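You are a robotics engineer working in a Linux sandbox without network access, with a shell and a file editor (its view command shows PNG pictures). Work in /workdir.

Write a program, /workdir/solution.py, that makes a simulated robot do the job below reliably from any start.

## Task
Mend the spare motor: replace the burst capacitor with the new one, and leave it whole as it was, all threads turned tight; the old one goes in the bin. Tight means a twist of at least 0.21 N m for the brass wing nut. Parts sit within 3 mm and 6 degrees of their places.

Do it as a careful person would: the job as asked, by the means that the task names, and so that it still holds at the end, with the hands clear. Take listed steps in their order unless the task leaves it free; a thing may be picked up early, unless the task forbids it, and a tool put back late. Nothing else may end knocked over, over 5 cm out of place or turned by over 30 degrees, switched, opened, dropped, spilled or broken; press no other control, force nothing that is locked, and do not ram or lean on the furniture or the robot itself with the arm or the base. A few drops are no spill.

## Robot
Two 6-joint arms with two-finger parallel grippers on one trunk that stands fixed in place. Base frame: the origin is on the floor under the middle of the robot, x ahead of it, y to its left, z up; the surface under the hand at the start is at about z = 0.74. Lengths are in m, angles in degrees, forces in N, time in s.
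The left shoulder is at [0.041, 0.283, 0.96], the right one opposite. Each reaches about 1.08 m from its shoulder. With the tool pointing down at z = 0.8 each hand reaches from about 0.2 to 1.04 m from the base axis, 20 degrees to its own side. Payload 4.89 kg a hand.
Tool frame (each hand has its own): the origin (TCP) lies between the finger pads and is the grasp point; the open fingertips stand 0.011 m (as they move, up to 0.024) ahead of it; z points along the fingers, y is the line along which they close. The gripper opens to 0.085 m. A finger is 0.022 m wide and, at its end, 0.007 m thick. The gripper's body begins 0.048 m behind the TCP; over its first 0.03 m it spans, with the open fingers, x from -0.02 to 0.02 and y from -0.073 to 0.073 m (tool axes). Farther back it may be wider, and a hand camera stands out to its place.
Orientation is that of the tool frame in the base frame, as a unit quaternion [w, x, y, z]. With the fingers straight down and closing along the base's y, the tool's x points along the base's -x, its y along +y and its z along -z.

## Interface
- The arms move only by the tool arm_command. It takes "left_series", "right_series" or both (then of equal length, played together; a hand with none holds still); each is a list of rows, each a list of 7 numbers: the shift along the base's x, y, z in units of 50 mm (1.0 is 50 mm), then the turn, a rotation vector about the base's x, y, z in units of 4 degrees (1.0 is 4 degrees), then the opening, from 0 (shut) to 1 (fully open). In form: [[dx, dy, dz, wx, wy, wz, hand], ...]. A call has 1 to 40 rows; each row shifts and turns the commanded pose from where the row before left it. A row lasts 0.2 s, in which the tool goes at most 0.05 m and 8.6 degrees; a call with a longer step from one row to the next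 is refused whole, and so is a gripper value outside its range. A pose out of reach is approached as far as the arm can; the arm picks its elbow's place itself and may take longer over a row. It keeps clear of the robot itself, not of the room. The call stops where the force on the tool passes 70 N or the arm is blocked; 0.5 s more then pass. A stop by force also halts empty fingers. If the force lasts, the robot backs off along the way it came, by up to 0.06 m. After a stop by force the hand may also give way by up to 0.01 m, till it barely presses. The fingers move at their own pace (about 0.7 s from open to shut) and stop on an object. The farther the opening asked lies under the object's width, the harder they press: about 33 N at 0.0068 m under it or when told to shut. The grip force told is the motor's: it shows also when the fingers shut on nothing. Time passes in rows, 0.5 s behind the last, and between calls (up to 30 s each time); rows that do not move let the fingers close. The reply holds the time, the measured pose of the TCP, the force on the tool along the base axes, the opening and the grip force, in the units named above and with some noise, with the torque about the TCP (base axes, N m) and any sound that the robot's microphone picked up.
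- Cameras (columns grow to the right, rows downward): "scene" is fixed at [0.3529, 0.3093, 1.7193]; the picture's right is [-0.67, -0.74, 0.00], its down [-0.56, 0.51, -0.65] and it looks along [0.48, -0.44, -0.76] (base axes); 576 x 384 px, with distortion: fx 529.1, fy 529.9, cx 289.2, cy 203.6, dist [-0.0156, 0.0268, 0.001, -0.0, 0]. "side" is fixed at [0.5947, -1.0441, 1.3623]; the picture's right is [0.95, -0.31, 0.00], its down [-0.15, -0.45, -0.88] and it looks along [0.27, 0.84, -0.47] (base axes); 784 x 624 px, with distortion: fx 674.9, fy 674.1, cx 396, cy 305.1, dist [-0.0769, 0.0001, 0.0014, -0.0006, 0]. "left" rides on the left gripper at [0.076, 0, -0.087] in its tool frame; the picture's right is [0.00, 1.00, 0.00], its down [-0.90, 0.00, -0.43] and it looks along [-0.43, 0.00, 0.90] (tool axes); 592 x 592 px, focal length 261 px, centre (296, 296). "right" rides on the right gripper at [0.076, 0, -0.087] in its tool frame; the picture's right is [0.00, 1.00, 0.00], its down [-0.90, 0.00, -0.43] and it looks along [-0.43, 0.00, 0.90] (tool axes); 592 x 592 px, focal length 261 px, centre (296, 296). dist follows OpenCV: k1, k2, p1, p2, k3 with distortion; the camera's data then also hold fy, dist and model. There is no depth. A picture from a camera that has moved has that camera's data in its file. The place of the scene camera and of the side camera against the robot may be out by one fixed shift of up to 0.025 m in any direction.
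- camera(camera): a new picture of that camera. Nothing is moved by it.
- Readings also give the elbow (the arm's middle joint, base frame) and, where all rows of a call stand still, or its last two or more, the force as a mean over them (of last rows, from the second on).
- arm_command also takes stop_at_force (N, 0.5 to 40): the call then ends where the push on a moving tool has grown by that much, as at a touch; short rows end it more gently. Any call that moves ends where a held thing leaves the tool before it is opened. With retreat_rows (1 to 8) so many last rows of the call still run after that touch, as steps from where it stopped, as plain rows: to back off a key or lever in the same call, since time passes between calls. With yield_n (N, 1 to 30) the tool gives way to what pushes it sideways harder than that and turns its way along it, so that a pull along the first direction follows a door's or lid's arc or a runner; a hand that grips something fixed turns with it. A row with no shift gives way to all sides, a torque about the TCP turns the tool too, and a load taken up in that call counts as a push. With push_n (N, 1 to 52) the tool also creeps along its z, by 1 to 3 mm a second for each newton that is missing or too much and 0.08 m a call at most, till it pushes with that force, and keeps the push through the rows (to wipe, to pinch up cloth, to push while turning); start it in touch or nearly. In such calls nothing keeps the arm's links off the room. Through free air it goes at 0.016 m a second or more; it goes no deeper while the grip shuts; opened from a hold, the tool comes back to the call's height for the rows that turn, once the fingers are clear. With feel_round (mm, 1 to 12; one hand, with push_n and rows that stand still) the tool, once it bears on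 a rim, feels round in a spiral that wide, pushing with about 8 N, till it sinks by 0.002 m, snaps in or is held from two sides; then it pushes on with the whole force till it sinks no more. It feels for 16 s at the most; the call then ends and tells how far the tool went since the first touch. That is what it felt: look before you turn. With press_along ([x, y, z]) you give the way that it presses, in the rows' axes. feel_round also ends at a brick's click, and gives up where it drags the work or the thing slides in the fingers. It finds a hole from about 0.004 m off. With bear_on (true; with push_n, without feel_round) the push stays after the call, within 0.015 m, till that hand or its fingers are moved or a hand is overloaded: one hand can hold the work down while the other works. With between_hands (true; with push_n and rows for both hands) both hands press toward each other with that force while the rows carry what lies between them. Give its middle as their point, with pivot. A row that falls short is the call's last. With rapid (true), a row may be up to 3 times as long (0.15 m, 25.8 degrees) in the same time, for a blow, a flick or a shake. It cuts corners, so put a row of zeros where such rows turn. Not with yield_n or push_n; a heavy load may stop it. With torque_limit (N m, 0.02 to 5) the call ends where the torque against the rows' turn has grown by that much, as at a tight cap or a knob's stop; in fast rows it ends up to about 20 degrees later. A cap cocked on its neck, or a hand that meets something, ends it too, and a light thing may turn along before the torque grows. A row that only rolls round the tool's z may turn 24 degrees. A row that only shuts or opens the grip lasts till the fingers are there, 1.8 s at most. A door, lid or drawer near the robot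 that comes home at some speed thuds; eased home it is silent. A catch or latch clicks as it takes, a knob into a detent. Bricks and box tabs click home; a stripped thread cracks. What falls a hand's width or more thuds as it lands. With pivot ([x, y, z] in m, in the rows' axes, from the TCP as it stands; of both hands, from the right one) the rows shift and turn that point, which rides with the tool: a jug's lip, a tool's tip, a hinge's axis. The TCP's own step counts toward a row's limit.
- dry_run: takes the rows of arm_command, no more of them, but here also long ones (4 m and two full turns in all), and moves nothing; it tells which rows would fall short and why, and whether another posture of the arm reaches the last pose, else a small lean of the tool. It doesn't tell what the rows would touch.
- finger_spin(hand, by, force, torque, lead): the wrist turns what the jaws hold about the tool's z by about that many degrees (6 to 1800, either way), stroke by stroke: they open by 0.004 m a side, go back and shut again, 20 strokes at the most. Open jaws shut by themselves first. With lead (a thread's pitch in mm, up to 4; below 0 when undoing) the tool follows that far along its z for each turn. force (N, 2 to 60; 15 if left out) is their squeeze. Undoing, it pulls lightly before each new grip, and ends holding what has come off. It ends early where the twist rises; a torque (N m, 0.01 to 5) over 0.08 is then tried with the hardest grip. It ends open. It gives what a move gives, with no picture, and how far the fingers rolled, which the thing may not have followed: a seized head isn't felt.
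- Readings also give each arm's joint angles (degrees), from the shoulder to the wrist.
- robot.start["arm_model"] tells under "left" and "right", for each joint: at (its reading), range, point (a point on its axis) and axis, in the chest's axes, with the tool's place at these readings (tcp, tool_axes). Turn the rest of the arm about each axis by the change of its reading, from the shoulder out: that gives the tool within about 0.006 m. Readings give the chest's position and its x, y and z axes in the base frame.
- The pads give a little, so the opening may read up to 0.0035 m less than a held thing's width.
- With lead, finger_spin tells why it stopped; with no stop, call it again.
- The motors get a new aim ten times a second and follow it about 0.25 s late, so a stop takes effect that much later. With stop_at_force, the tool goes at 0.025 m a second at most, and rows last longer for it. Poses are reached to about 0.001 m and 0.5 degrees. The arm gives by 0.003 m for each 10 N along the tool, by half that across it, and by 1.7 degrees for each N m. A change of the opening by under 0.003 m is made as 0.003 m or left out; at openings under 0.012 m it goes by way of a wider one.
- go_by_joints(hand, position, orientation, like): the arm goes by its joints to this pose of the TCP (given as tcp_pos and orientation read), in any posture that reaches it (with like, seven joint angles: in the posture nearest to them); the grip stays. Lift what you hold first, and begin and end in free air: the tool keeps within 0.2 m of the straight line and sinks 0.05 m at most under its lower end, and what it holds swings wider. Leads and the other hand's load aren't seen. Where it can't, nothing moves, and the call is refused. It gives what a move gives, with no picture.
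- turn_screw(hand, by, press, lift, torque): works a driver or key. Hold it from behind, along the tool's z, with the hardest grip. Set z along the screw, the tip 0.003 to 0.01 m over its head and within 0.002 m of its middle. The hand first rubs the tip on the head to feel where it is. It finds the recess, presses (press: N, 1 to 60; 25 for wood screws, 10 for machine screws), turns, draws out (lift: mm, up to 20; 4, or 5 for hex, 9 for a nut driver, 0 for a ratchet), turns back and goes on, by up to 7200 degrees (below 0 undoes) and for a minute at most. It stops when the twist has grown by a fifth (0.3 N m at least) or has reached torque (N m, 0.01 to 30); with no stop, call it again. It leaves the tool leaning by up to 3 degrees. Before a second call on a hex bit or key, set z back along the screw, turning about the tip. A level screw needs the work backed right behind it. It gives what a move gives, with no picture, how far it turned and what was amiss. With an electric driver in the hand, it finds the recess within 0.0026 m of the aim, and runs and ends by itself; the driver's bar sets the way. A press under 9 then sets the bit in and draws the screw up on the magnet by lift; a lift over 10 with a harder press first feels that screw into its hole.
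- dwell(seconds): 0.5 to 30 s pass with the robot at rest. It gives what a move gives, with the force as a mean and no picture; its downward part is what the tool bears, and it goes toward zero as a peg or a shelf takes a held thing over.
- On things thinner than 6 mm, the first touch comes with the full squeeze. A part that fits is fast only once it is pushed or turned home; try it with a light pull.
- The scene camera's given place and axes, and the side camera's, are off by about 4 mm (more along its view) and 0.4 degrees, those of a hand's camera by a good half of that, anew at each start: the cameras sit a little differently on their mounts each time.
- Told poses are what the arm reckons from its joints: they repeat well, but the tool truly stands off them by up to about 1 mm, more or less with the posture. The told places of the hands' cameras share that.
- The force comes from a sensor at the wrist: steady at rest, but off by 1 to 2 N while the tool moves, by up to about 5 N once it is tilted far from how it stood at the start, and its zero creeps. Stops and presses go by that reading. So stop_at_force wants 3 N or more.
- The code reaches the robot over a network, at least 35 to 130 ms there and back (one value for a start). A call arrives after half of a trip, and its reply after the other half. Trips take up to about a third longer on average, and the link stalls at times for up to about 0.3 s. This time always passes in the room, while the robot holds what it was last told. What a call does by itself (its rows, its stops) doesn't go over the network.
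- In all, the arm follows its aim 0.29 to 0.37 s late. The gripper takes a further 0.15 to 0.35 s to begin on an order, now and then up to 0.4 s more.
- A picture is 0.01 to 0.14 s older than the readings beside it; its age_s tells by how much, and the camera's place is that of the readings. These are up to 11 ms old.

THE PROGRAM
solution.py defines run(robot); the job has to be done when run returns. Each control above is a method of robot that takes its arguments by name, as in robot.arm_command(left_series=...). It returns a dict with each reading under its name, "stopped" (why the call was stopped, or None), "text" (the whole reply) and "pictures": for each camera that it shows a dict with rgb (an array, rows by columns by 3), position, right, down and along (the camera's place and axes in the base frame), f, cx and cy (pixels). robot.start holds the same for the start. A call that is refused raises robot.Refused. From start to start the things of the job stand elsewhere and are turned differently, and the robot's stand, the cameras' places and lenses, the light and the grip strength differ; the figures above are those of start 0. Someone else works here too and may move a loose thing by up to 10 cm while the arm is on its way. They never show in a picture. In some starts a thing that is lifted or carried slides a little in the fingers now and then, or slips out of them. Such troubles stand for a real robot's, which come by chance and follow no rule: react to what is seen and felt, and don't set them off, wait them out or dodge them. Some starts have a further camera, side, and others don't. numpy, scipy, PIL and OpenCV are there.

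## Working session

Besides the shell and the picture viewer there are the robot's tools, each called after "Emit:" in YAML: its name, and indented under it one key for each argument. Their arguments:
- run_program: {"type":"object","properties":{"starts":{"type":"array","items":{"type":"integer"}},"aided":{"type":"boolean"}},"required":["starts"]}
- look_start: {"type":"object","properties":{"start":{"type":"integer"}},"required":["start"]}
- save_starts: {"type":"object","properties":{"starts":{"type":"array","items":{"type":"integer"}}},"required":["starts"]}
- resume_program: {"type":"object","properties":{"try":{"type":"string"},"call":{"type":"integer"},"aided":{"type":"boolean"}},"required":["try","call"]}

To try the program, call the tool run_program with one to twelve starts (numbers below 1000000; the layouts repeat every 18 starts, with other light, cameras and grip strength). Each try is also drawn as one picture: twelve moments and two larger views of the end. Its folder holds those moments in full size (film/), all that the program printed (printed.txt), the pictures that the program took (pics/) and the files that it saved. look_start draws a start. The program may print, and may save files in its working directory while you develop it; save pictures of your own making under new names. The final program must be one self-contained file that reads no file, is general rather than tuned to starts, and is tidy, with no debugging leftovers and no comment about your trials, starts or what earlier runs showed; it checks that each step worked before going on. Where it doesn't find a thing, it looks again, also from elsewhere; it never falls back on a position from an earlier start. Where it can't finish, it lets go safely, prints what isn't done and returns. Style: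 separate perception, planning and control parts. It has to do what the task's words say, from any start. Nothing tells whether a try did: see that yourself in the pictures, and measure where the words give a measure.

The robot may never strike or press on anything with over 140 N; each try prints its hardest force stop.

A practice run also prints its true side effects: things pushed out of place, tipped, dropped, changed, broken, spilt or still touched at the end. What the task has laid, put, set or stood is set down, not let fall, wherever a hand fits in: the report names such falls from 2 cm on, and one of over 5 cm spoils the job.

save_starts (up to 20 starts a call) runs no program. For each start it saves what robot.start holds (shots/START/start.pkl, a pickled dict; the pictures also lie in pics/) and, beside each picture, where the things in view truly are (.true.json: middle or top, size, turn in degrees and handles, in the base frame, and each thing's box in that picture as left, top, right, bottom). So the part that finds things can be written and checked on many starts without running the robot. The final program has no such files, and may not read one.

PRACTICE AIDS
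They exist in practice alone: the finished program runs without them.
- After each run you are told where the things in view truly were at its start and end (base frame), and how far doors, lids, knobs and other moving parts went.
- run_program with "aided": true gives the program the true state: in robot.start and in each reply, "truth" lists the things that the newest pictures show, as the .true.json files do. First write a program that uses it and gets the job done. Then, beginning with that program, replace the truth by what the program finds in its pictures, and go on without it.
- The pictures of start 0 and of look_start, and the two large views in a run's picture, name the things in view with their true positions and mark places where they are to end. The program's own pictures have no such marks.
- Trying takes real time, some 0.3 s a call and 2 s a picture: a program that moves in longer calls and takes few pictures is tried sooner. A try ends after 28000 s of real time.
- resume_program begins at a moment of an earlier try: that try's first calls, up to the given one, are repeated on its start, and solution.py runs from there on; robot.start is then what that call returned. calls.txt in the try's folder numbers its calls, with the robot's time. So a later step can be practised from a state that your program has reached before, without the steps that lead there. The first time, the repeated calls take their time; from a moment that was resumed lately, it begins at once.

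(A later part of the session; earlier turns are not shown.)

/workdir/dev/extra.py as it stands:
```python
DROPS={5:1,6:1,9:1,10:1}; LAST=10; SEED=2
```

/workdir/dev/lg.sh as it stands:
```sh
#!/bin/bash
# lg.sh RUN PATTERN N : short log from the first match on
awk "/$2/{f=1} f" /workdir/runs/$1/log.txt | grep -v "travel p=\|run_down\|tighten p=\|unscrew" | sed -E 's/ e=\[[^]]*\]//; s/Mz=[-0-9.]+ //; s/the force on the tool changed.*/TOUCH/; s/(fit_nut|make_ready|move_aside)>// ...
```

```bash
cd /workdir && cat src/h_job.py; cat dev/hooks.py dev/stub.py dev/mk.py
```

```text
# ======================================================================================
# Control: the job
# ======================================================================================

TIGHTENING_TWIST = 0.36     # N m; the nuts need 0.21
ATTEMPTS = 6


class Job(Worker):
    def __init__(self, robot):
        super().__init__(robot)
        self.nuts, self.terminals = {}, {}
        self.hood = self.old = self.new = self.bin = None

    def steps(self):
        """What is to be done, in order, as (description, action) pairs."""
        return [("find the motor", self.find_motor),
                ("find the new capacitor and the bin", self.survey),
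                ("take off the right wing nut", lambda: self.remove_nut(self.nuts["right"])),
                ("take off the left wing nut", lambda: self.remove_nut(self.nuts["left"])),
                ("take off the hood", self.remove_hood),
                ("pull the right terminal", lambda: self.unplug(self.terminals["right"])),
                ("pull the left terminal", lambda: self.unplug(self.terminals["left"])),
                ("put the burst capacitor in the bin", self.scrap_old),
                ("seat the new capacitor", self.seat_new),
                ("push on the right terminal", lambda: self.plug(self.terminals["right"])),
                ("push on the left terminal", lambda: self.plug(self.terminals["left"])),
                ("put the hood back", self.fit_hood),
                ("tighten the right wing nut", lambda: self.fit_nut(self.nuts["right"])),
                ("tighten the left wing nut", lambda: self.fit_nut(self.nuts["left"])),
                ("check that both wing nuts stay tight", self.go_round)]

    # ---- taking stock ----

    def find_motor(self):
        self.bench, views = None, []
        for side in self.hands:
            self.use(side)
            self.calibrate()
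        for x, y in ((0.75, 0.12), (0.7, 0.35), (0.55, 0.15)):
            for side in (-1, 1):
                views += self.views_of((x, side * y, TABLE_HEIGHT + NUT_SEAT), 0.42, [0], 18)
            unit = find_unit(views)
            if unit is not None:
                break
        else:
            raise Trouble("the motor is not to be seen")
        self.set_up(unit)
        views = self.views_of(apply(self.hood.pose, (0, 0, 0.04)), 0.2, (60, -60, 0))
        hood = adjusted(self.hood, views, 8 * MM, 4, rise=8 * MM)
        if hood is None:
            raise Trouble("the hood does not show clearly")
        self.set_up(raised(hood, -HOOD_SEAT))

    def set_up(self, unit):
        """Model the bench with the unit at this pose and all its parts fitted."""
        for name, side, look in (("right", -1, GREEN_TERMINAL_LOOK), ("left", 1, BLACK_TERMINAL_LOOK)):
            self.nuts[name] = Thing(f"{name} wing nut", NUT, NUT_LOOK, unit @ shift(0, side * STUD_Y, NUT_SEAT), side)
            self.terminals[name] = Thing(f"{name} terminal", TERMINAL, look, unit @ shift(0, side * TAB_Y, TERMINAL_SEAT), side)
        self.hood = Thing("hood", HOOD, HOOD_LOOK, unit @ shift(z=HOOD_SEAT))
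        self.old = Thing("burst capacitor", CAPACITOR, OLD_CAPACITOR_LOOK, unit @ shift(z=CAPACITOR_SEAT))
        self.new = Thing("new capacitor", CAPACITOR, NEW_CAPACITOR_LOOK)
        self.new.home = self.old.home
        self.bin = Thing("bin", BIN, BIN_LOOK)
        self.bench = Bench(unit, [*self.nuts.values(), *self.terminals.values(), self.hood, self.old, self.new, self.bin])

    def survey(self):
        views = self.overview()
        self.bench.free_table = FreeTable(views, self.bench.unit)
        for thing in (self.bin, self.new):
            thing.pose = find(thing, views, self.bench, place(self.bench.unit), (0.3, 0.55))
            self.examine(thing)

    # ---- the wing nuts ----

    def take_on_stud(self, nut):
        """Grip a nut on its stud, rather too low than too high, so that the pads cover its hub."""
        nut.pose = raised(nut.pose, -np.clip(nut.height, 0, 2 * MM))
        self.take(nut, [(0, nut.pose)])

    def regrip_nut(self, foot, back):
        """Open, turn the wrist back, and grip the nut again, whose foot is at that point."""
        hand, grasp = self.hand, next(NUT.grasps())[1]
        hand.load = Load(hand.load.thing, shift(z=hand.load.grip[2, 3]) @ FINGERS_DOWN)
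        hand.play([NUT.opening, *hand.rolled(back)])
        hand.aim, hand.load = hand.pose, Load(hand.load.thing, inverse(grasp))
        hand.play([upright(foot, lean_and_yaw(hand.aim)[1]) @ grasp, None, 0.0], 1)
        if not hand.holds(NUT):
            raise Trouble(f"the jaws missed the {hand.load.thing.name}")

    def unscrew(self):
        """Undo the held nut by half turns until it comes free."""
        hand, nut = self.hand, self.hand.load.thing
        foot = place(nut.pose)
        for stroke in range(30):
            before = place(nut.pose)
            angle = 180 if stroke else max(90 - hand.reach.roll(hand.pose), 5)
            hand.play(hand.rolled(angle, pitch=THREAD_PITCH), 1)
            foot[2] += angle / 360 * THREAD_PITCH
            if stroke in (1, 2):
                foot[:2] = (before + place(nut.pose))[:2] / 2
                nut.home = pose((*foot[:2], nut.home[2, 3]), nut.home[:3, :3])
            free = foot[2] - nut.home[2, 3] > 3.5 * MM and hand.comes_free()
            if not hand.holds(NUT):
                self.let_go()
                raise Trouble(f"the {nut.name} slid in the fingers")
            if free:
                return
            self.regrip_nut(foot, -180)
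        raise Trouble(f"the {nut.name} does not come off")

    def run_down(self):
        """Turn the held nut down its stud by half turns until it bears on the hood."""
        hand, nut = self.hand, self.hand.load.thing
        foot = place(nut.pose)
        for stroke in range(30):
            before = place(nut.pose)
            angle = -180 if stroke else min(-80 - hand.reach.roll(hand.pose), -5)
            push = {"push_n": 5} if stroke < 2 else {}
            if hand.play(hand.rolled(angle, 15, THREAD_PITCH), 1, torque_limit=0.12, **push):
                break
            if stroke < 2 and angle < -170:
                foot[:2] = (before + place(nut.pose))[:2] / 2
            if stroke == 3 and hand.comes_free():
                self.lift()
                raise Trouble(f"the {nut.name} does not take its thread")
            foot[2] = (foot[2] + angle / 360 * THREAD_PITCH + nut.pose[2, 3]) / 2
            self.regrip_nut(foot, 180)
        if nut.height > 4 * MM:
            raise Trouble(f"the {nut.name} does not run down")

    def tighten(self):
        """Turn the held nut in small steps until it is tight; tells False if it runs freely instead."""
        hand, twists = self.hand, [0.0]
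        while len(twists) < 15 or (len(twists) < 80 and max(twists[-15:]) > 0.12):
            if hand.reach.roll(hand.pose) < -160:
                self.regrip_nut(place(hand.load.thing.pose), 180)
            hand.play(hand.rolled(-3 if twists[-1] < 0.25 else -1.5), 3)
            twists.append(hand.twist)
            if np.mean(twists[-2:]) >= TIGHTENING_TWIST:
                return True
        return False

    def remove_nut(self, nut):
        self.examine(nut)
        if nut.at_home:
            self.take_on_stud(nut)
            self.unscrew()
            self.lift()
            self.park()
        elif not self.bench.is_on_table(nut):
            self.move_aside(nut)

    def fit_nut(self, nut):
        goals = [(abs(yaw) / 90, nut.home @ spin(z=yaw)) for yaw in range(-120, 121, 30)]
        self.make_ready(nut, goals)
        if nut.has_entered:
            self.take_on_stud(nut)
        else:
            self.take(nut, goals)
            hand, grip = self.hand, self.hand.load.grip
            yaw = hand.reach.bearing(tool_down(place(nut.home))) + 100
            self.insert(nut.home @ spin(z=yaw - lean_and_yaw(hand.tool_for(nut.home))[1]), 4)
            if has_slid(grip, hand.load) or not hand.holds(NUT):
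                raise Trouble(f"the {nut.name} slid in the fingers")
            hand.press(5)
            self.run_down()
        for _ in range(3):
            if self.tighten():
                self.let_go()
                return self.check_seated(nut)
            self.run_down()
        raise Trouble(f"the {nut.name} does not get tight")

    def go_round(self):
        """Tightening one nut eases the other, so go over them in turn until one hardly gives."""
        for nut in 3 * list(self.nuts.values()):
            before = heading(nut.pose)
            self.fit_nut(nut)
            if abs(wrap(heading(nut.pose) - before, 180)) < 8:
                return
        raise Trouble("the wing nuts do not stay tight")

    # ---- the hood ----

    def remove_hood(self):
        hood = self.hood
        self.examine(hood)
        if hood.at_home:
            self.take(hood, [(0, hood.pose)])
            if hood.is_seated:
                hood.home = upright((*place(hood.pose)[:2], hood.home[2, 3]), heading(hood.pose))
            self.lift()
            self.park()
        elif not self.bench.is_on_table(hood):
            self.move_aside(hood)

    def fit_hood(self):
        hood = self.hood
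        self.make_ready(hood, [(0, hood.home)])
        if not hood.is_seated:
            self.insert(self.take(hood, [(0, hood.home)]), 6)
            self.let_go()
            self.check_seated(hood)

    # ---- the terminals ----

    def unplug(self, terminal):
        places = self.bench.board_places(terminal)
        if terminal.astray or not terminal.at_home:
            self.make_ready(terminal, places)
        if min(gap(terminal.pose, where)[0] for _, where in places) < 0.02:
            return
        if self.bench.choose_grasp(self.reaches, terminal, places) is None:
            self.examine(self.new)
            self.move_aside(self.new)
        where = self.take(terminal, places)
        self.lift()
        self.set_down(where)

    def plug(self, terminal):
        terminal.home = self.new.pose @ shift(0, terminal.side * TAB_Y, TERMINAL_SEAT - CAPACITOR_SEAT)
        if terminal.astray or not terminal.at_home:
            self.make_ready(terminal, [(0, terminal.home)])
        seat = self.take(terminal, [(0, terminal.home)])
        self.hand.heard.clear()
        self.insert(seat, 4)
        for force in (20, 30, 40, 50):
            self.hand.press(force)
            if "snap" in self.hand.heard:
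                return self.let_go()
        raise Trouble(f"the {terminal.name} did not snap home")

    # ---- the capacitors ----

    def scrap_old(self):
        old, bench = self.old, self.bench
        self.examine(self.bin)
        if old.astray or not old.at_home:
            self.examine(old)
        if bench.in_bin(old.pose):
            return
        if not old.at_home:
            self.make_ready(old, bin_places(self.bin.pose))
        where = self.take(old, bin_places(self.bin.pose))
        self.lift()
        view = self.bring(where, bench.lift(old, where))
        seen = find(self.bin, [view], bench, place(self.bin.pose), (0.12, 0.12))
        if seen is None:
            raise Trouble("the bin is not where it was")
        self.bin.pose = seen
        where = bench.choose_goal(self.hand.reach, old, inverse(self.hand.load.grip), bin_places(seen))[1]
        if where is None:
            raise Trouble("the bin is out of this hand's reach")
        self.set_down(where)
        self.examine(old)
        if not bench.in_bin(old.pose):
            raise Trouble("the burst capacitor is not in the bin")

    def find_key(self):
        """Measure which way the new capacitor's key points."""
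        new, views = self.new, []
        for yaws in ((-110, 0, 110), (140, 55, -55)):
            views += self.views_of(apply(new.pose, middle_of(new.look)), 0.22, yaws, 0)
            where = adjusted(new, views, 3 * MM, 0)
            if where is None:
                raise Trouble("the new capacitor is not where it was")
            where, sureness = turned_to_key(views, where)
            new.pose = fit_edges(new.look.shape, views, where, (MM, MM, 0, 0, 0, 3))[0]
            if sureness > 0.7:
                break

    def seat_new(self):
        new = self.new
        self.make_ready(new, [(0, new.home)])
        if not new.is_seated:
            if not new.at_home:
                self.find_key()
            self.insert(self.take(new, [(0, new.home)]), 8, (0, 0, 4, -4, 8, -8))
            self.let_go()
            self.check_seated(new)


def attempt(job, action, troubles):
    """Try an action a few times, clearing up in between. Returns the last trouble if it never works."""
    last = None
    for _ in range(ATTEMPTS):
        try:
            if last:
                job.recover()
            action()
            return None
        except troubles as trouble:
            last = trouble
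    return last


def run(robot):
    job, troubles = Job(robot), (Trouble, robot.Refused)
    steps = job.steps()
    for number, (_, action) in enumerate(steps):
        trouble = attempt(job, action, troubles)
        if trouble:
            print(f"Stopped because {trouble}. Not done: {'; '.join(text for text, _ in steps[number:])}.")
            attempt(job, job.recover, troubles)
            break
    attempt(job, job.leave, troubles)

# ---- development hooks ----
import pickle,sys,traceback,time as _time
np.set_printoptions(suppress=True,linewidth=220)
_LOG=open('log.txt','w'); _N=[0]; _JOB=[None]
def log(*a): print(*a,file=_LOG,flush=True)
def _v(p): return None if p is None else f"{np.round(place(p)*1000,1)} y{heading(p):.1f} t{tilt(p):.0f}"
def _who():
    f=sys._getframe(2); names=[]; thing=None
    while f:
        n=f.f_code.co_name
        if n not in ('<lambda>','run','play','move','go','<module>','_command','<listcomp>','_play','f') and 'self' in f.f_locals and isinstance(f.f_locals['self'],(Worker,Hand)): names.append(n)
        t=f.f_locals.get('thing') or f.f_locals.get('nut') or f.f_locals.get('terminal') or f.f_locals.get('new')
        if thing is None and isinstance(t,Thing): thing=t
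        f=f.f_back
    return names[::-1],thing
_cmd0=Hand._command
def _cmd(self,steps,**o):
    n=len(self.heard); r=_cmd0(self,steps,**o); R=self.reading; s=self.side; l,y=lean_and_yaw(self.pose)
    h=f"h={((self.pose@self.load.grip)[2,3]-self.load.thing.home[2,3])*1000:.1f}" if self.load else ''
    log(f"{R['time']:.0f} {s[0]} {'>'.join(_who()[0])} p={np.round(place(self.pose)*1000,1)} e={np.round((place(self.pose)-place(self.aim))*1000,1)} yaw={y:.1f} lean={np.round(l[:2],1)} F={R[s+'_wrist_force']} Mz={self.twist} w={self.width*1000:.1f} {h}",self.heard[n:] or '',(r or '').split('hand): ')[-1][:60])
    return r
Hand._command=_cmd
_look0=Hand.look
class _Tap:
    def __init__(s,robot): s.robot=robot
    def camera(s,**k): s.reply=s.robot.camera(**k); return s.reply
def _look(self):
    robot=self.robot; self.robot=tap=_Tap(robot)
    try: v=_look0(self)
    finally: self.robot=robot
    v.truth=tap.reply.get('truth') or []
    names,thing=_who(); thing=self.load.thing if self.load else thing; B=_JOB[0].bench
    names=[n for n in names if n!='views_of']
    _N[0]+=1; v.name=name=f"{_N[0]:03d}_{self.side[0]}_{'-'.join(names[:1]+names[1:][-1:])}"
    cv2.imwrite('v'+name+'.png',v.rgb[:,:,::-1])
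    pickle.dump(dict(f=v.focal,tool=v.tool,opening=v.opening,side=self.side,truth=v.truth,names=names,time=self.reading['time'],mount=self.mount,
        thing=thing and thing.name,guess=thing and thing.pose,grip=self.load and self.load.grip,
        known={t.name:t.pose for t in B.things} if B else None,homes={t.name:t.home for t in B.things} if B else None,astray=thing and thing.astray,unit=B and B.unit),open('v'+name+'.pkl','wb'))
    log('  LOOK',name,thing and thing.name,[(t.get('centre',t.get('top')),t.get('yaw'),t.get('tilt')) for t in v.truth if thing and tname(thing) in t['name'] and 'leaflet' not in t['name']] or '')
    return v
Hand.look=_look
_init0=Job.__init__
def _init(self,robot): _JOB[0]=self; _init0(self,robot)
Job.__init__=_init
_tinit=Trouble.__init__
def _trouble(self,*a): log('  TROUBLE',*a); print('  trouble:',str(a[0])[:110],round(max(h.reading['time'] for h in _JOB[0].hands.values()))); _tinit(self,*a)
Trouble.__init__=_trouble
_S=[]
def _wrap(name,show):
    f=globals()[name]
    def g(*a,**k):
        t0=_time.process_time(); r=f(*a,**k); show(r,_time.process_time()-t0,*a,**k); return r
    globals()[name]=g
def _err(thing,views,r):
    p=r is not None and truth_of(thing,views,r)
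    if p is None or p is False: return ''
    d=apply(r,middle_of(thing.look))-apply(p,middle_of(thing.look))
    return f"ERR {np.round(d*1000,1)} {wrap(heading(r)-heading(p),thing.look.period):.1f}"
def _scores(): s=[round(float(x),2) for x in _S]; _S.clear(); return s
_wrap('search',lambda r,t,*a,**k:_S.append(r[1]))
_wrap('find',lambda r,t,thing,views,b,c,sp:log('  find',thing.name,sp,_v(r),_scores()[:14],f'{t:.1f}s',_err(thing,views,r)))
_wrap('adjusted',lambda r,t,thing,views,*a,**k:log('  adjusted',thing.name,_v(r),_scores(),f'{t:.1f}s',_err(thing,views,r)))
_wrap('held',lambda r,t,load,view:log('  held',load.thing.name,np.round((place(r)-place(load.grip))*1000,1),round(gap(r,load.grip)[1],1),_scores(),f'{t:.1f}s',_err(load.thing,[view],view.tool@r)))
_wrap('find_unit',lambda r,t,views:log('  unit',_v(r),_scores(),f'{t:.1f}s'))
_wrap('find_mount',lambda r,t,view:log('  mount',r is not None and np.round(place(r)*1000,1)))
_wrap('turned_to_key',lambda r,t,*a:log('  key',_v(r[0]),round(r[1],2)))
_attempt0=attempt
def attempt(job,action,troubles):
    try: r=_attempt0(job,action,troubles)
    except Exception: log(traceback.format_exc()); raise
    return r

# ---- state saving, resuming and practice drops ----
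RESUME=None; DROPS={}; SEED=0; LAST=99; _CALLS=[0]; _STEP=[0]; _DROPPED={}; _TRY={}
class _Count:
    def __init__(s,robot): s._r=robot; s.start=robot.start; s.Refused=robot.Refused
    def __getattr__(s,n):
        f=getattr(s._r,n)
        def g(**k):
            r=f(**k); _CALLS[0]+=1; return r
        return g
_steps0=Job.steps
def _steps(self):
    first=0
    if RESUME:
        import base64,zlib
        d=pickle.loads(zlib.decompress(base64.b64decode(RESUME))); first=d['step']; _CALLS[0]=d['call']
        self.set_up(d['unit']); ft=self.bench.free_table=FreeTable.__new__(FreeTable); ft.__dict__.update(d['free'])
        if not hasattr(ft,'back'): ft.back=ft.corner@shift(0.49,0.1)
        for t in self.bench.things: t.pose,t.home,t.astray=d['things'][t.name]
        for s,h in self.hands.items(): h.mount=d['mounts'][s]; h.opening=d['openings'][s]
        self.hand=self.hands[d['side']]
    def saving(k,text,action):
        def f():
            _TRY[k]=_TRY.get(k,-1)+1; _STEP[0]=k; n=k+20*_TRY[k]; log('STEP',k,text,'call',_CALLS[0],'state',n)
            if k>1: pickle.dump(dict(step=k,call=_CALLS[0],unit=self.bench.unit,free=self.bench.free_table.__dict__,things={t.name:(t.pose,t.home,t.astray) for t in self.bench.things},
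                    mounts={s:h.mount for s,h in self.hands.items()},openings={s:h.opening for s,h in self.hands.items()},side=self.hand.side),open(f'state{n:02d}.pk','wb'))
            action()
        return text,f
    return [saving(k,*s) for k,s in enumerate(_steps0(self))][first:LAST+1]
Job.steps=_steps
_run0=run; _RNG=[None]; _PLAN=[None]
def run(robot):
    _RNG[0]=np.random.default_rng([SEED,int(abs(sum(robot.start['right_tcp_pos']))*1e4),int(robot.start['pictures']['left']['rgb'].sum()%99991) if 'left' in robot.start.get('pictures',{}) else 0])
    _run0(_Count(robot))
_play0=Hand.play
def _play(self,steps,rest=0,**o):
    steps=list(steps); names=_who()[0]; k=_STEP[0]
    if self.load and not o and 'bring' in names and 'creep' not in names and 'recover' not in names and len(steps)>3 and _DROPPED.get(k,0)<DROPS.get(k,0) and self.load.thing.name in STEP_THING.get(k,self.load.thing.name) and 'move_aside' not in names:
        _DROPPED[k]=_DROPPED.get(k,0)+1; n=int((FRACS.pop(0) if FRACS else _RNG[0].random())*len(steps))
        w=self.width+0.008; _play0(self,steps[:n]+[w,None,None,None,None]); log('  DROP',self.load.thing.name,_v(self.pose@self.load.grip),f'row {n}/{len(steps)}','unit frame',np.round(apply(inverse(_JOB[0].bench.unit),place(self.pose@self.load.grip))*1000))
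        print('  drop',self.load.thing.name,np.round(apply(inverse(_JOB[0].bench.unit),place(self.pose@self.load.grip))*1000))
        return _play0(self,[0.0],1)
    return _play0(self,steps,rest,**o)
STEP_THING={5:'right terminal',6:'left terminal'}; FRACS=[]
Hand.play=_play

# ---- truth stubs ----
TN={NUT:'wing nut',HOOD:'hood',BIN:'scrap tray'}
def tname(thing):
    if thing.part is TERMINAL: return ('green' if thing.side<0 else 'black')+' push-on'
    return TN.get(thing.part,thing.name)
def tpose(t):
    n=t['name']
    if 'tray' in n: return upright(np.array(t['top'])-(0,0,BIN_FLOOR),t['yaw'])
    c=np.array(t['centre']); h=t['size'][2]
    if 'nut' in n: return upright(c-(0,0,h/2),t['yaw'])
    p=upright(c-(0,0,h/2),t['yaw']+90)
    return p@shift(x=0.002) if 'capacitor' in n else p
def truth_of(thing,views,near=None):
    near=thing.pose if near is None else near
    for v in views[::-1]:
        c=[tpose(t) for t in v.truth if tname(thing) in t['name'] and 'leaflet' not in t['name']]
        if c:
            p=min(c,key=lambda p:0 if near is None else gap(p,near)[0])
            if thing.part is NUT and near is not None and abs(wrap(heading(p)-heading(near)))>90: p=p@spin(z=180)
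            return p
"""mk.py [RUN STEP] 'settings' : dev build with settings, optionally resuming RUN at STEP"""
import sys,pickle,zlib,base64,os
a=sys.argv[1:]; out=a[-1]+'\n'
if len(a)==3:
    raw=open(f'/workdir/runs/{a[0]}/state{int(a[1]):02d}.pk','rb').read()
    out+=f'RESUME={base64.b64encode(zlib.compress(raw))!r}\n'; print('try',a[0],'call',pickle.loads(raw)['call'])
open('/workdir/dev/extra.py','w').write(out); os.system('/workdir/build.sh dev dev/extra.py')
```

```bash
cd /workdir && dev/lg.sh 044_start12 DROP 110 230
```

```text
  DROP right terminal [ 875.1 -271.7  872.9] y13.3 t0 row 15/24 unit frame [  20. -122.  131.]
444 r unplug>set_down>bring>lead_over p=[ 875.4 -273.1  908.6] yaw=103.6 lean=[5.4 1.5] F=[-1.0, -0.2, 0.2] w=0.0 h=18.9  
  TROUBLE the right terminal slipped out of the fingers
447 r recover>back_off p=[ 875.1 -273.3  948.1] yaw=103.6 lean=[5.4 1.5] F=[-0.6, 0.1, -0.5] w=0.0   
STEP 5 pull the right terminal call 186 state 25
  LOOK 028_r_unplug-examine right terminal [([0.838, -0.268, 0.765], -27.0, 90)]
  LOOK 029_r_unplug-examine right terminal [([0.838, -0.268, 0.765], -27.0, 90)]
  find right terminal (0.015, 0.015) None [0.12, 0.13, 0.06, 0.12, 0.17, 0.11, 0.12, 0.1, 0.06] 2.6s 
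  find right terminal (0.13, 0.13) [ 844.5 -255.8  767.9] y64.0 t94 [0.18, 0.18, 0.06, 0.22, 0.19, 0.08, 0.43, 0.43, 0.28, 0.24, 0.2, 0.43, 0.42, 0.25] 14.5s ERR [0.7 0.5 1.9] 1.0
  LOOK 030_r_unplug-examine right terminal [([0.838, -0.268, 0.765], -27.0, 90)]
  LOOK 031_r_unplug-examine right terminal [([0.838, -0.268, 0.765], -27.0, 90)]
  find right terminal (0.015, 0.015) [ 844.2 -256.1  767.5] y64.3 t96 [0.51, 0.51, 0.51, 0.47, 0.47, 0.47, 0.47, 0.61, 0.61, 0.48, 0.48] 3.4s ERR [0.5 0.3 1.2] 1.3
  LOOK 032_r_unplug-grip right terminal [([0.838, -0.268, 0.765], -27.0, 90)]
  adjusted right terminal [ 844.3 -255.9  767.5] y63.3 t96 [0.68] 0.0s ERR [0.4 0.5 1.2] 0.3
496 r unplug>grip p=[ 829.2 -285.7  805.7] yaw=63.1 lean=[ 26.9 -13.4] F=[-1.8, -1.0, 0.7] w=30.5   
498 r unplug>grip>creep p=[ 833.8 -276.6  788.6] yaw=63.1 lean=[ 26.9 -13.4] F=[-1.6, -1.5, 0.9] w=30.5   
499 r unplug>grip>lower p=[ 833.8 -277.   787. ] yaw=63.1 lean=[ 26.8 -13.6] F=[-2.5, -1.5, 0.7] w=30.5   TOUCH
501 r unplug>grip>set_jaws p=[ 833.8 -277.1  787.5] yaw=63.1 lean=[ 26.9 -13.7] F=[-1.1, -2.3, 2.5] w=12.0   
503 r unplug>lift p=[ 833.6 -277.   806.2] yaw=63.1 lean=[ 26.8 -13.6] F=[-1.8, -1.6, 0.5] w=12.0 h=-67.8  
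504 r unplug>park>set_down>bring>lead_over p=[ 833.6 -277.   806.2] yaw=63.1 lean=[ 26.8 -13.6] F=[-2.1, -1.7, 0.7] w=12.0 h=-67.8  
  LOOK 033_r_unplug-bring right terminal [([0.844, -0.279, 0.798], -150.0, 10)]
  held right terminal [-0.2  0.  -0.4] 0.0 [0.34, 0.37] 0.1s ERR [ 1.3 -0.8  0.2] -0.2
514 r unplug>park>set_down>bring>creep p=[ 853.9 -295.1  804.2] yaw=-60.5 lean=[43.8 24.6] F=[-1.7, -1.7, 2.0] w=12.0 h=-76.3  
515 r unplug>park>set_down>bring>creep p=[ 854.4 -296.1  804. ] yaw=-60.3 lean=[44.2 25. ] F=[-1.6, -1.6, 1.9] w=12.0 h=-76.3  
518 r unplug>park>set_down>lower p=[ 855.3 -296.7  787.5] yaw=-60.3 lean=[44.2 25. ] F=[-0.8, -1.5, 2.8] w=12.0 h=-92.8  TOUCH
519 r unplug>park>set_down>let_go>set_jaws p=[ 855.3 -296.7  787.5] yaw=-60.3 lean=[44.2 25. ] F=[-0.8, -1.5, 2.1] w=30.5   
522 r unplug>park>set_down>let_go>back_off p=[ 870.1 -323.5  812.3] yaw=-59.5 lean=[43.2 22.7] F=[-1.9, -1.8, 1.9] w=30.5   
  LOOK 034_r_unplug-examine right terminal [([0.842, -0.275, 0.766], -130.0, 90)]
  LOOK 035_r_unplug-examine right terminal [([0.842, -0.275, 0.766], -130.0, 90)]
  find right terminal (0.015, 0.015) [ 852.6 -283.5  768. ] y-53.8 t96 [0.55, 0.55, 0.55, 0.55, 0.48, 0.61, 0.61, 0.61, 0.6, 0.59, 0.59, 0.62, 0.62, 0.62] 3.8s ERR [1.2 0.3 0.6] -13.8
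  LOOK 036_r_unplug-grip right terminal [([0.842, -0.275, 0.766], -130.0, 90)]
  adjusted right terminal [ 852.6 -283.8  768. ] y-52.2 t96 [0.62] 0.0s ERR [ 1.  -0.2  0.6] -12.2
548 r unplug>grip p=[ 842.7 -274.7  806.8] yaw=-42.2 lean=[-0.1 -0.3] F=[-0.8, -0.9, 0.3] w=30.5   
550 r unplug>grip>creep p=[ 842.5 -274.5  787.5] yaw=-42.2 lean=[-0.1 -0.3] F=[-0.5, -0.7, -0.6] w=30.5   
551 r unplug>grip>creep p=[ 842.8 -274.4  786.5] yaw=-41.7 lean=[0.2 0.4] F=[-1.0, -0.2, 0.2] w=30.5   
552 r unplug>grip>lower p=[ 842.8 -274.6  784.5] yaw=-41.7 lean=[0.2 0.4] F=[-0.5, -0.5, 1.0] w=30.5   TOUCH
554 r unplug>grip>set_jaws p=[ 842.9 -274.2  785.2] yaw=-41.7 lean=[0.1 0.3] F=[0.3, 0.9, 1.6] w=12.0   
556 r unplug>lift p=[ 842.  -274.7  804.3] yaw=-41.7 lean=[0.2 0.4] F=[-0.8, -0.6, -0.1] w=12.0 h=-66.9  
558 r unplug>park>set_down>bring>lead_over p=[ 842.  -274.7  804.3] yaw=-41.7 lean=[0.2 0.4] F=[-0.7, -0.2, -0.2] w=12.0 h=-66.9  
  LOOK 037_r_unplug-bring right terminal [([0.829, -0.281, 0.79], -80.0, 90)]
  held right terminal [0.1 0.  0.1] 0.0 [0.27, 0.26] 0.1s ERR [0.7 0.7 1.9] -10.3
564 r unplug>park>set_down>bring>creep p=[ 829.  -280.5  802.8] yaw=10.2 lean=[-0.1  0.2] F=[-0.7, -0.7, 0.1] w=12.0 h=-68.5  
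565 r unplug>park>set_down>bring>creep p=[ 829.8 -280.1  802.9] yaw=10.2 lean=[-0.1  0.2] F=[-0.8, -0.3, 0.1] w=12.0 h=-68.4  
568 r unplug>park>set_down>lower p=[ 830.2 -279.9  785.1] yaw=10.2 lean=[-0.1  0.2] F=[-1.1, -0.1, 1.1] w=12.0 h=-86.2  TOUCH
569 r unplug>park>set_down>let_go>set_jaws p=[ 830.3 -279.9  785.1] yaw=10.2 lean=[-0.4  0.5] F=[-0.7, 0.0, -0.1] w=30.5   
572 r unplug>park>set_down>let_go>back_off p=[ 829.9 -279.9  825.3] yaw=10.2 lean=[-0.4  0.5] F=[-0.9, 0.0, -0.4] w=30.5   
  LOOK 038_r_unplug-examine right terminal [([0.84, -0.285, 0.766], -106.0, 90)]
  LOOK 039_r_unplug-examine right terminal [([0.84, -0.285, 0.766], -106.0, 90)]
  find right terminal (0.015, 0.015) [ 852.4 -289.7  767.8] y-28.5 t96 [0.52, 0.52, 0.52, 0.52, 0.52, 0.5, 0.6, 0.6, 0.5, 0.6, 0.53, 0.52, 0.49] 4.3s ERR [ 0.2 -0.6  0.3] -12.5
  LOOK 040_r_unplug-grip right terminal [([0.84, -0.285, 0.766], -106.0, 90)]
  adjusted right terminal [ 856.  -290.5  767.8] y-26.4 t96 [0.66] 0.0s ERR [ 3.6 -1.7  0.3] -10.4
597 r unplug>grip p=[ 818.  -279.5  802.4] yaw=-16.4 lean=[-11.6 -38.5] F=[-1.4, -1.7, -0.7] w=30.0   
599 r unplug>grip>creep p=[ 830.9 -281.9  786.5] yaw=-16.4 lean=[-11.6 -38.5] F=[-2.3, -1.7, -1.0] w=30.0   
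600 r unplug>grip>creep p=[ 830.4 -283.6  787.5] yaw=-17.0 lean=[-11.5 -38.1] F=[-1.8, -1.3, -1.6] w=30.0   
602 r unplug>grip>creep p=[ 830.1 -282.5  787.5] yaw=-17.0 lean=[-11.5 -38.1] F=[-1.5, -1.3, -1.3] w=30.0   
603 r unplug>grip>lower p=[ 829.8 -282.9  786.5] yaw=-17.0 lean=[-11.4 -38.1] F=[-0.7, -1.4, -1.1] w=30.0   TOUCH
605 r unplug>grip>set_jaws p=[ 829.9 -282.8  787.1] yaw=-17.0 lean=[-11.5 -38.2] F=[-1.1, -2.6, 0.2] w=12.0   
607 r unplug>lift p=[ 829.8 -282.4  805.8] yaw=-17.0 lean=[-11.4 -38.1] F=[-1.4, -1.2, -1.7] w=12.0 h=-67.5  
608 r unplug>park>set_down>bring>lead_over p=[ 829.8 -282.4  805.8] yaw=-17.0 lean=[-11.4 -38.1] F=[-1.4, -1.3, -2.2] w=12.0 h=-67.5  
  LOOK 041_r_unplug-bring right terminal [([0.855, -0.279, 0.802], -155.0, 5)]
  held right terminal [0. 0. 0.] 0.0 [0.17, 0.17] 0.1s ERR [ 0.3  0.4 -3.9] -10.0
617 r unplug>park>set_down>bring>creep p=[ 863.4 -296.7  805.2] yaw=-65.4 lean=[41.9 19.1] F=[-0.7, -1.4, 1.4] w=12.0 h=-77.2  
619 r unplug>park>set_down>bring>creep p=[ 862.9 -298.4  806.3] yaw=-66.0 lean=[42.7 18.9] F=[-1.4, -1.7, 2.1] w=12.0 h=-75.9  
620 r unplug>park>set_down>bring>creep p=[ 864.  -297.6  805.8] yaw=-65.4 lean=[42.5 19.3] F=[-1.3, -2.0, 1.6] w=12.0 h=-76.4  
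622 r unplug>park>set_down>lower p=[ 864.1 -297.5  785.3] yaw=-65.7 lean=[42.3 19.7] F=[-1.8, -1.9, 3.8] w=12.0 h=-96.9  TOUCH
624 r unplug>park>set_down>let_go>set_jaws p=[ 864.1 -297.5  785.3] yaw=-65.7 lean=[42.3 19.7] F=[-1.8, -1.6, 3.2] w=30.5   
626 r unplug>park>set_down>let_go>back_off p=[ 876.2 -324.3  812.4] yaw=-65.7 lean=[42.3 19.7] F=[-1.9, -1.5, 2.1] w=30.5   
  LOOK 042_r_unplug-examine right terminal [([0.842, -0.286, 0.769], -154.0, 75)]
  LOOK 043_r_unplug-examine right terminal [([0.842, -0.286, 0.769], -154.0, 75)]
  find right terminal (0.015, 0.015) [ 854.  -281.3  764.6] y-61.9 t63 [0.42, 0.35, 0.38, 0.38, 0.38, 0.63, 0.63, 0.63, 0.44, 0.37, 0.37, 0.37] 4.3s ERR [1.4 0.  1.5] 2.1
  LOOK 044_r_unplug-grip right terminal [([0.842, -0.286, 0.769], -154.0, 75)]
  adjusted right terminal [ 854.2 -280.5  764.6] y-61.4 t63 [0.41] 0.1s ERR [1.6 0.7 1.5] 2.6
656 r unplug>grip p=[ 841.8 -289.6  813. ] yaw=31.1 lean=[ 13.7 -14.7] F=[-1.7, -0.7, 0.4] w=30.0   
658 r unplug>grip>creep p=[ 842.1 -289.   793.2] yaw=31.1 lean=[ 13.7 -14.7] F=[-1.4, -0.5, -0.6] w=30.0   
659 r unplug>grip>creep p=[ 840.7 -288.5  792.1] yaw=31.1 lean=[ 13.7 -14.7] F=[-1.7, -0.3, -0.5] w=30.0   
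661 r unplug>grip>set_jaws p=[ 840.6 -288.5  792.2] yaw=31.1 lean=[ 13.2 -15. ] F=[-1.8, -1.0, -0.2] w=10.1   
663 r unplug>lift p=[ 840.4 -288.6  811.6] yaw=31.1 lean=[ 13.3 -15.1] F=[-1.7, -1.2, -0.8] w=10.1 h=-70.2  
665 r unplug>park>set_down>bring>lead_over p=[ 840.4 -288.6  811.5] yaw=31.1 lean=[ 13.2 -15. ] F=[-1.8, -1.6, -0.6] w=10.1 h=-70.3  
  LOOK 045_r_unplug-bring right terminal [([0.849, -0.281, 0.796], -19.0, 28)]
  held right terminal [-4.8 -0.   5.2] 0.0 [0.49, 0.76] 0.1s ERR [-4.3  1.3 -5.8] 4.0
674 r unplug>park>set_down>bring>creep p=[ 828.3 -274.   810. ] yaw=161.0 lean=[-13.7 -40.5] F=[-1.0, -2.5, -1.1] w=10.1 h=-77.9  
676 r unplug>park>set_down>lower p=[ 828.2 -274.   788.8] yaw=161.0 lean=[-13.8 -40.6] F=[-1.6, -1.3, -1.1] w=10.1 h=-99.1  TOUCH
678 r unplug>park>set_down>let_go>set_jaws p=[ 828.2 -274.   788.8] yaw=161.0 lean=[-13.7 -40.5] F=[-1.4, -1.2, -1.1] w=30.5   
680 r unplug>park>set_down>let_go>back_off p=[ 802.3 -265.3  817.3] yaw=161.0 lean=[-13.7 -40.5] F=[-0.5, -2.3, -0.7] w=30.5   
  LOOK 046_r_unplug-examine right terminal [([0.842, -0.282, 0.774], -15.0, 18)]
  LOOK 047_r_unplug-examine right terminal [([0.842, -0.282, 0.774], -15.0, 18)]
  find right terminal (0.015, 0.015) [ 843.9 -280.5  762. ] y72.9 t13 [0.59, 0.59, 0.3, 0.23, 0.31, 0.31, 0.31] 1.1s ERR [ 0.7 -1.1  0.6] -2.1
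STEP 6 pull the left terminal call 273 state 6
698 r unplug>take>grip p=[ 855.7 -138.2  909.5] yaw=-90.0 lean=[-0.  -0.2] F=[-0.9, -0.3, 0.0] w=30.0   
700 r unplug>take>grip>creep p=[ 856.  -138.3  890. ] yaw=-90.0 lean=[-0.  -0.2] F=[-1.0, -1.0, 0.2] w=30.0   
702 r unplug>take>grip>set_jaws p=[ 855.3 -138.   890.1] yaw=-90.0 lean=[-0.  -0.2] F=[-3.8, -1.2, 0.9] w=10.1   
704 r unplug>lift p=[ 855.6 -138.1  905.8] yaw=-90.0 lean=[-0.  -0.2] F=[-1.8, -0.4, -0.8] w=10.1 h=15.7 ['pop'] 
710 r unplug>set_down>bring>lead_over p=[870.1 -20.1 852.4] yaw=-105.0 lean=[-0.1 -0.5] F=[-0.7, -0.1, 0.6] w=18.7 h=-37.7  
  DROP left terminal [870.3 -20.  816.3] y-15.1 t0 row 22/25 unit frame [ 15. 130.  75.]
712 r unplug>set_down>bring>lead_over p=[870.1 -20.1 852.4] yaw=-105.0 lean=[-0.1 -0.5] F=[-0.6, 0.1, 0.5] w=0.0 h=-37.7  
  TROUBLE the left terminal slipped out of the fingers
714 r recover>back_off p=[870.3 -19.9 892.5] yaw=-105.0 lean=[-0.1 -0.5] F=[-0.8, -0.1, -0.4] w=0.0   
STEP 6 pull the left terminal call 281 state 26
  LOOK 048_r_unplug-examine left terminal [([0.843, -0.01, 0.768], -165.0, 90)]
  LOOK 049_r_unplug-examine left terminal [([0.843, -0.01, 0.768], -165.0, 90)]
  find left terminal (0.015, 0.015) [847.  -22.4 768. ] y-61.3 t92 [0.38, 0.07, 0.38, 0.07, 0.46, 0.46, 0.06, 0.7, 0.7, 0.47, 0.47, 0.44] 3.0s ERR [ 0.8  0.2 -0.3] 13.7
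  LOOK 050_l_unplug-grip left terminal [([0.843, -0.01, 0.768], -165.0, 90)]
  adjusted left terminal [845.9 -21.  768. ] y-61.1 t92 [0.45] 0.1s ERR [-0.3  1.6 -0.3] 13.9
742 l unplug>grip p=[841.2  -1.8 805.7] yaw=-75.6 lean=[-9.8 -2.9] F=[-0.2, -0.3, 0.0] w=29.5   
744 l unplug>grip>creep p=[841.1  -1.9 786.7] yaw=-75.6 lean=[-9.8 -2.9] F=[-0.4, -0.2, 0.3] w=29.5   
746 l unplug>grip>lower p=[841.3  -1.7 785.2] yaw=-75.6 lean=[-9.8 -2.9] F=[-0.5, 0.0, 0.5] w=29.5   TOUCH
748 l unplug>grip>set_jaws p=[840.8  -2.  786.7] yaw=-75.6 lean=[-10.   -2.7] F=[-2.3, -0.5, 3.1] w=10.8   
750 l unplug>lift p=[841.   -2.3 805.1] yaw=-75.6 lean=[-10.   -2.7] F=[-0.5, -0.2, -1.2] w=10.3 h=-67.5  
751 l unplug>park>set_down>bring>lead_over p=[841.   -2.3 805.1] yaw=-75.6 lean=[-10.   -2.7] F=[-0.3, 0.0, -1.0] w=10.3 h=-67.5  
  LOOK 051_l_unplug-bring left terminal [([0.832, -0.021, 0.789], 51.0, 88)]
```

```bash
cd /workdir && grep -n "TROUBLE\|STEP\|DROP" runs/044_start12/log.txt | cut -c1-200; tail -45 runs/044_start12/log.txt | cut -c1-250; cat runs/044_start12/printed.txt | tail -20
```

```text
1:STEP 0 find the motor call 0 state 0
22:STEP 1 find the new capacitor and the bin call 16 state 1
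45:STEP 2 take off the right wing nut call 34 state 2
109:STEP 3 take off the left wing nut call 94 state 3
178:STEP 4 take off the hood call 159 state 4
199:STEP 5 pull the right terminal call 176 state 5
208:  DROP right terminal [ 875.1 -271.7  872.9] y13.3 t0 row 15/24 unit frame [  20. -122.  131.]
210:  TROUBLE the right terminal slipped out of the fingers
212:STEP 5 pull the right terminal call 186 state 25
315:STEP 6 pull the left terminal call 273 state 6
322:  DROP left terminal [870.3 -20.  816.3] y-15.1 t0 row 22/25 unit frame [ 15. 130.  75.]
324:  TROUBLE the left terminal slipped out of the fingers
326:STEP 6 pull the left terminal call 281 state 26
385:STEP 7 put the burst capacitor in the bin call 332 state 7
419:STEP 8 seat the new capacitor call 360 state 8
455:STEP 9 push on the right terminal call 389 state 9
471:  DROP right terminal [ 869.5 -167.9  889.5] y73.8 t18 row 23/24 unit frame [ 14. -18. 148.]
473:  TROUBLE the right terminal slipped out of the fingers
475:STEP 9 push on the right terminal call 404 state 29
481:  TROUBLE no hand can get at the right terminal
483:STEP 9 push on the right terminal call 409 state 49
600:STEP 10 push on the left terminal call 510 state 10
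615:  DROP left terminal [857.6 -12.7 868.3] y-71.6 t6 row 8/23 unit frame [  2. 137. 127.]
617:  TROUBLE the left terminal slipped out of the fingers
619:STEP 10 push on the left terminal call 524 state 30
625:  TROUBLE no hand can get at the left terminal
627:STEP 10 push on the left terminal call 529 state 50
637:  TROUBLE the right hand was stopped in row 8 (right hand): the force on the tool passed its limit at 81 N (the readings are from after the stop); the commanded pose is now the measured one
639:STEP 10 push on the left terminal call 538 state 70
649:  TROUBLE the right hand was stopped in row 7 (right hand): the force on the tool passed its limit at 83 N (the readings are from after the stop); the commanded pose is now the measured one
651:STEP 10 push on the left terminal call 547 state 90
661:  TROUBLE the right hand was stopped in row 8 (right hand): the force on the tool passed its limit at 91 N (the readings are from after the stop); the commanded pose is now the measured one
663:STEP 10 push on the left terminal call 556 state 110
673:  TROUBLE the right hand was stopped in row 8 (right hand): the force on the tool passed its limit at 91 N (the readings are from after the stop); the commanded pose is now the measured one
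  LOOK 104_l_plug-examine left terminal [([0.85, 0.014, 0.752], -176.0, 60)]
  find left terminal (0.015, 0.015) [849.6   2.6 746.2] y-74.3 t64 [0.37, 0.37, 0.37, 0.37, 0.61, 0.62, 0.61, 0.61, 0.34, 0.34, 0.34, 0.59, 0.59, 0.59] 4.4s ERR [0.4 0.2 0. ] 11.7
1405 l plug>make_ready>move_aside>grip>use>withdraw>travel p=[ 499.8  330.1 1119.5] e=[-0.3  0.1 -0.5] yaw=-0.3 lean=[-0.3 -0.2] F=[-0.2, -0.4, -0.5] Mz=0.0 w=85.2   
1414 r plug>make_ready>move_aside>grip>travel p=[845.7 -30.2 919.7] e=[ 0.3  0.2 -0.5] yaw=-114.7 lean=[58.7 -5.2] F=[-2.4, -3.1, 2.7] Mz=-0.3 w=30.5   
1416 r plug>make_ready>move_aside>grip>travel p=[848.4 -31.5 885.9] e=[0. 0. 0.] yaw=-112.0 lean=[52.4 -6.8] F=[-4.0, -0.8, 4.8] Mz=-0.42 w=30.5   the force on the tool passed its limit at 81 N (the readings
  TROUBLE the right hand was stopped in row 8 (right hand): the force on the tool passed its limit at 81 N (the readings are from after the stop); the commanded pose is now the measured one
1419 r recover>back_off p=[844.9 -62.8 910.1] e=[0.6 0.3 0. ] yaw=-112.4 lean=[54.  -6.8] F=[-2.4, -2.0, 1.3] Mz=-0.3 w=30.5   
STEP 10 push on the left terminal call 538 state 70
1426 r plug>make_ready>examine>views_of>use_nearest>use>withdraw>travel p=[ 499.4 -329.5 1120.5] e=[-0.7  0.5  0.5] yaw=-0.3 lean=[-0.7  1.5] F=[-0.7, 0.1, 0.4] Mz=0.0 w=85.2   
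1434 l plug>make_ready>examine>views_of>travel p=[854.9  -6.8 889.6] e=[ 0.4  0.3 -0.2] yaw=-70.5 lean=[-1.2 -1.7] F=[-0.1, -0.6, -0.1] Mz=0.01 w=85.2   
  LOOK 105_l_plug-examine left terminal [([0.85, 0.014, 0.752], -176.0, 60)]
1437 l plug>make_ready>examine>views_of>travel p=[872.5  17.  876. ] e=[0. 1. 0.] yaw=-0.3 lean=[-1.4 -3.3] F=[-0.3, -0.5, -0.1] Mz=0.02 w=85.2   
  LOOK 106_l_plug-examine left terminal [([0.85, 0.014, 0.752], -176.0, 60)]
  find left terminal (0.015, 0.015) [849.3   3.6 745.6] y-75.7 t57 [0.36, 0.36, 0.36, 0.59, 0.58, 0.58, 0.58, 0.35, 0.35, 0.35, 0.59, 0.59, 0.58] 4.0s ERR [0.  0.5 0.6] 10.3
1450 l plug>make_ready>move_aside>grip>use>withdraw>travel p=[ 500.7  330.9 1120.2] e=[0.6 0.9 0.2] yaw=-0.5 lean=[-0.5 -0.2] F=[0.0, -0.7, -0.3] Mz=-0.02 w=85.2   
1461 r plug>make_ready>move_aside>grip>travel p=[845.3 -30.3 919.6] e=[-1. -0.  0.] yaw=-111.5 lean=[64.7 -5.4] F=[-1.9, -3.3, 2.2] Mz=-0.27 w=30.0   
1462 r plug>make_ready>move_aside>grip>travel p=[846.9 -30.2 891.7] e=[0. 0. 0.] yaw=-108.7 lean=[58.8 -6.5] F=[-3.5, -1.5, 7.2] Mz=-0.34 w=30.0   the force on the tool passed its limit at 83 N (the readings
  TROUBLE the right hand was stopped in row 7 (right hand): the force on the tool passed its limit at 83 N (the readings are from after the stop); the commanded pose is now the measured one
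1465 r recover>back_off p=[843.7 -64.8 912.8] e=[ 0.6 -0.5  0.6] yaw=-109.0 lean=[60.5 -6.6] F=[-3.4, -2.6, 1.6] Mz=-0.45 w=30.0   
STEP 10 push on the left terminal call 547 state 90
1472 r plug>make_ready>examine>views_of>use_nearest>use>withdraw>travel p=[ 501.5 -332.  1120.5] e=[ 1.4 -2.   0.5] yaw=-0.3 lean=[-0.6  1.5] F=[-0.6, -0.4, 0.1] Mz=-0.03 w=85.2   
1480 l plug>make_ready>examine>views_of>travel p=[856.8  -9.2 876.7] e=[1.  1.  0.8] yaw=-70.6 lean=[-1.1 -1.3] F=[-0.2, -0.4, -0.2] Mz=-0.01 w=85.2   
  LOOK 107_l_plug-examine left terminal [([0.85, 0.014, 0.752], -176.0, 60)]
1484 l plug>make_ready>examine>views_of>travel p=[872.   16.5 876.9] e=[-0.2  0.2  0.3] yaw=0.2 lean=[-0.9 -3. ] F=[-0.3, -0.4, -0.4] Mz=0.02 w=85.2   
  LOOK 108_l_plug-examine left terminal [([0.85, 0.014, 0.752], -176.0, 60)]
  find left terminal (0.015, 0.015) [849.4   3.2 744.9] y-74.4 t59 [0.36, 0.36, 0.36, 0.36, 0.62, 0.62, 0.62, 0.36, 0.36, 0.36, 0.36, 0.63, 0.63, 0.63] 4.9s ERR [ 0.2  0.4 -0.4] 11.6
1498 l plug>make_ready>move_aside>grip>use>withdraw>travel p=[ 500.2  329.8 1119.8] e=[ 0.1 -0.2 -0.2] yaw=-0.1 lean=[-0.  -0.1] F=[0.4, -0.7, -0.4] Mz=-0.01 w=85.2   
1508 r plug>make_ready>move_aside>grip>travel p=[847.8 -29.3 909.9] e=[ 0.6 -0.3  0. ] yaw=-111.8 lean=[54.8 -2.7] F=[-2.3, -2.8, 2.5] Mz=-0.32 w=30.5   
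1510 r plug>make_ready>move_aside>grip>travel p=[851.1 -30.4 876.1] e=[0. 0. 0.] yaw=-109.4 lean=[46.8 -4.1] F=[-3.3, -1.5, 2.4] Mz=-0.38 w=30.5   the force on the tool passed its limit at 91 N (the readings
  TROUBLE the right hand was stopped in row 8 (right hand): the force on the tool passed its limit at 91 N (the readings are from after the stop); the commanded pose is now the measured one
1513 r recover>back_off p=[849.2 -59.8 904.9] e=[ 0.7 -0.3  1.5] yaw=-109.9 lean=[49.5 -4.5] F=[-1.7, -1.6, 1.6] Mz=-0.24 w=30.5   
STEP 10 push on the left terminal call 556 state 110
1519 r plug>make_ready>examine>views_of>use_nearest>use>withdraw>travel p=[ 499.4 -329.1 1120.2] e=[-0.7  0.9  0.2] yaw=0.0 lean=[-0.2  0.1] F=[-1.5, -0.8, -0.2] Mz=-0.02 w=84.7   
1527 l plug>make_ready>examine>views_of>travel p=[853.6  -6.5 889.5] e=[-0.7  0.4  0.1] yaw=-70.2 lean=[-0.8 -1.8] F=[-0.2, -0.4, 0.0] Mz=0.0 w=85.2   
  LOOK 109_l_plug-examine left terminal [([0.85, 0.014, 0.752], -176.0, 60)]
1531 l plug>make_ready>examine>views_of>travel p=[871.4  16.7 876.7] e=[-0.9  0.5  1.1] yaw=-0.3 lean=[-1.2 -3. ] F=[-0.1, -0.2, -0.3] Mz=0.01 w=85.2   
  LOOK 110_l_plug-examine left terminal [([0.85, 0.014, 0.752], -176.0, 60)]
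  find left terminal (0.015, 0.015) [849.4   2.6 745.4] y-73.3 t63 [0.35, 0.35, 0.35, 0.6, 0.6, 0.6, 0.6, 0.34, 0.34, 0.34, 0.34, 0.59, 0.59, 0.63] 4.9s ERR [ 0.3  0.1 -0.6] 12.7
1546 l plug>make_ready>move_aside>grip>use>withdraw>travel p=[ 499.7  329.8 1119.6] e=[-0.4 -0.2 -0.4] yaw=0.1 lean=[ 0.1 -0.2] F=[0.1, -0.7, -0.6] Mz=0.02 w=85.2   
1555 r plug>make_ready>move_aside>grip>travel p=[844.9 -29.9 921.6] e=[-0.8  0.1  1.2] yaw=-115.2 lean=[57.3 -4.7] F=[-3.7, -1.7, 2.9] Mz=-0.47 w=30.5   
1557 r plug>make_ready>move_aside>grip>travel p=[847.1 -30.5 882.8] e=[0. 0. 0.] yaw=-112.8 lean=[49.9 -6.6] F=[-3.3, 1.3, 6.3] Mz=-0.32 w=30.5   the force on the tool passed its limit at 91 N (the readings
  TROUBLE the right hand was stopped in row 8 (right hand): the force on the tool passed its limit at 91 N (the readings are from after the stop); the commanded pose is now the measured one
1560 r recover>back_off p=[844.1 -61.4 910.1] e=[ 1.1 -0.4  1.8] yaw=-113.2 lean=[52.5 -6.7] F=[-2.7, -2.0, 1.8] Mz=-0.34 w=30.5   
1562 r leave>recover>back_off p=[840.3 -93.7 933.7] e=[ 0.3 -0.6 -0.5] yaw=-113.2 lean=[52.5 -6.6] F=[-2.8, -2.6, 1.6] Mz=-0.34 w=30.5   
1569 r leave>withdraw>travel p=[ 500.1 -330.7 1119.9] e=[ 0.  -0.7 -0.1] yaw=-0.3 lean=[-0.1 -0.2] F=[-0.7, -0.9, 0.0] Mz=-0.01 w=85.2   
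  drop right terminal [  20. -122.  131.]
  trouble: the right terminal slipped out of the fingers 444
  drop left terminal [ 15. 130.  75.]
  trouble: the left terminal slipped out of the fingers 712
  drop right terminal [ 14. -18. 148.]
  trouble: the right terminal slipped out of the fingers 1051
  trouble: no hand can get at the right terminal 1061
  drop left terminal [  2. 137. 127.]
  trouble: the left terminal slipped out of the fingers 1351
  trouble: no hand can get at the left terminal 1363
  trouble: the right hand was stopped in row 8 (right hand): the force on the tool passed its limit at 81 N (the readings 1416
  trouble: the right hand was stopped in row 7 (right hand): the force on the tool passed its limit at 83 N (the readings 1462
  trouble: the right hand was stopped in row 8 (right hand): the force on the tool passed its limit at 91 N (the readings 1510
  trouble: the right hand was stopped in row 8 (right hand): the force on the tool passed its limit at 91 N (the readings 1557
Stopped because the right hand was stopped in row 8 (right hand): the force on the tool passed its limit at 91 N (the readings are from after the stop); the commanded pose is now the measured one. Not done: push on the left terminal.
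```

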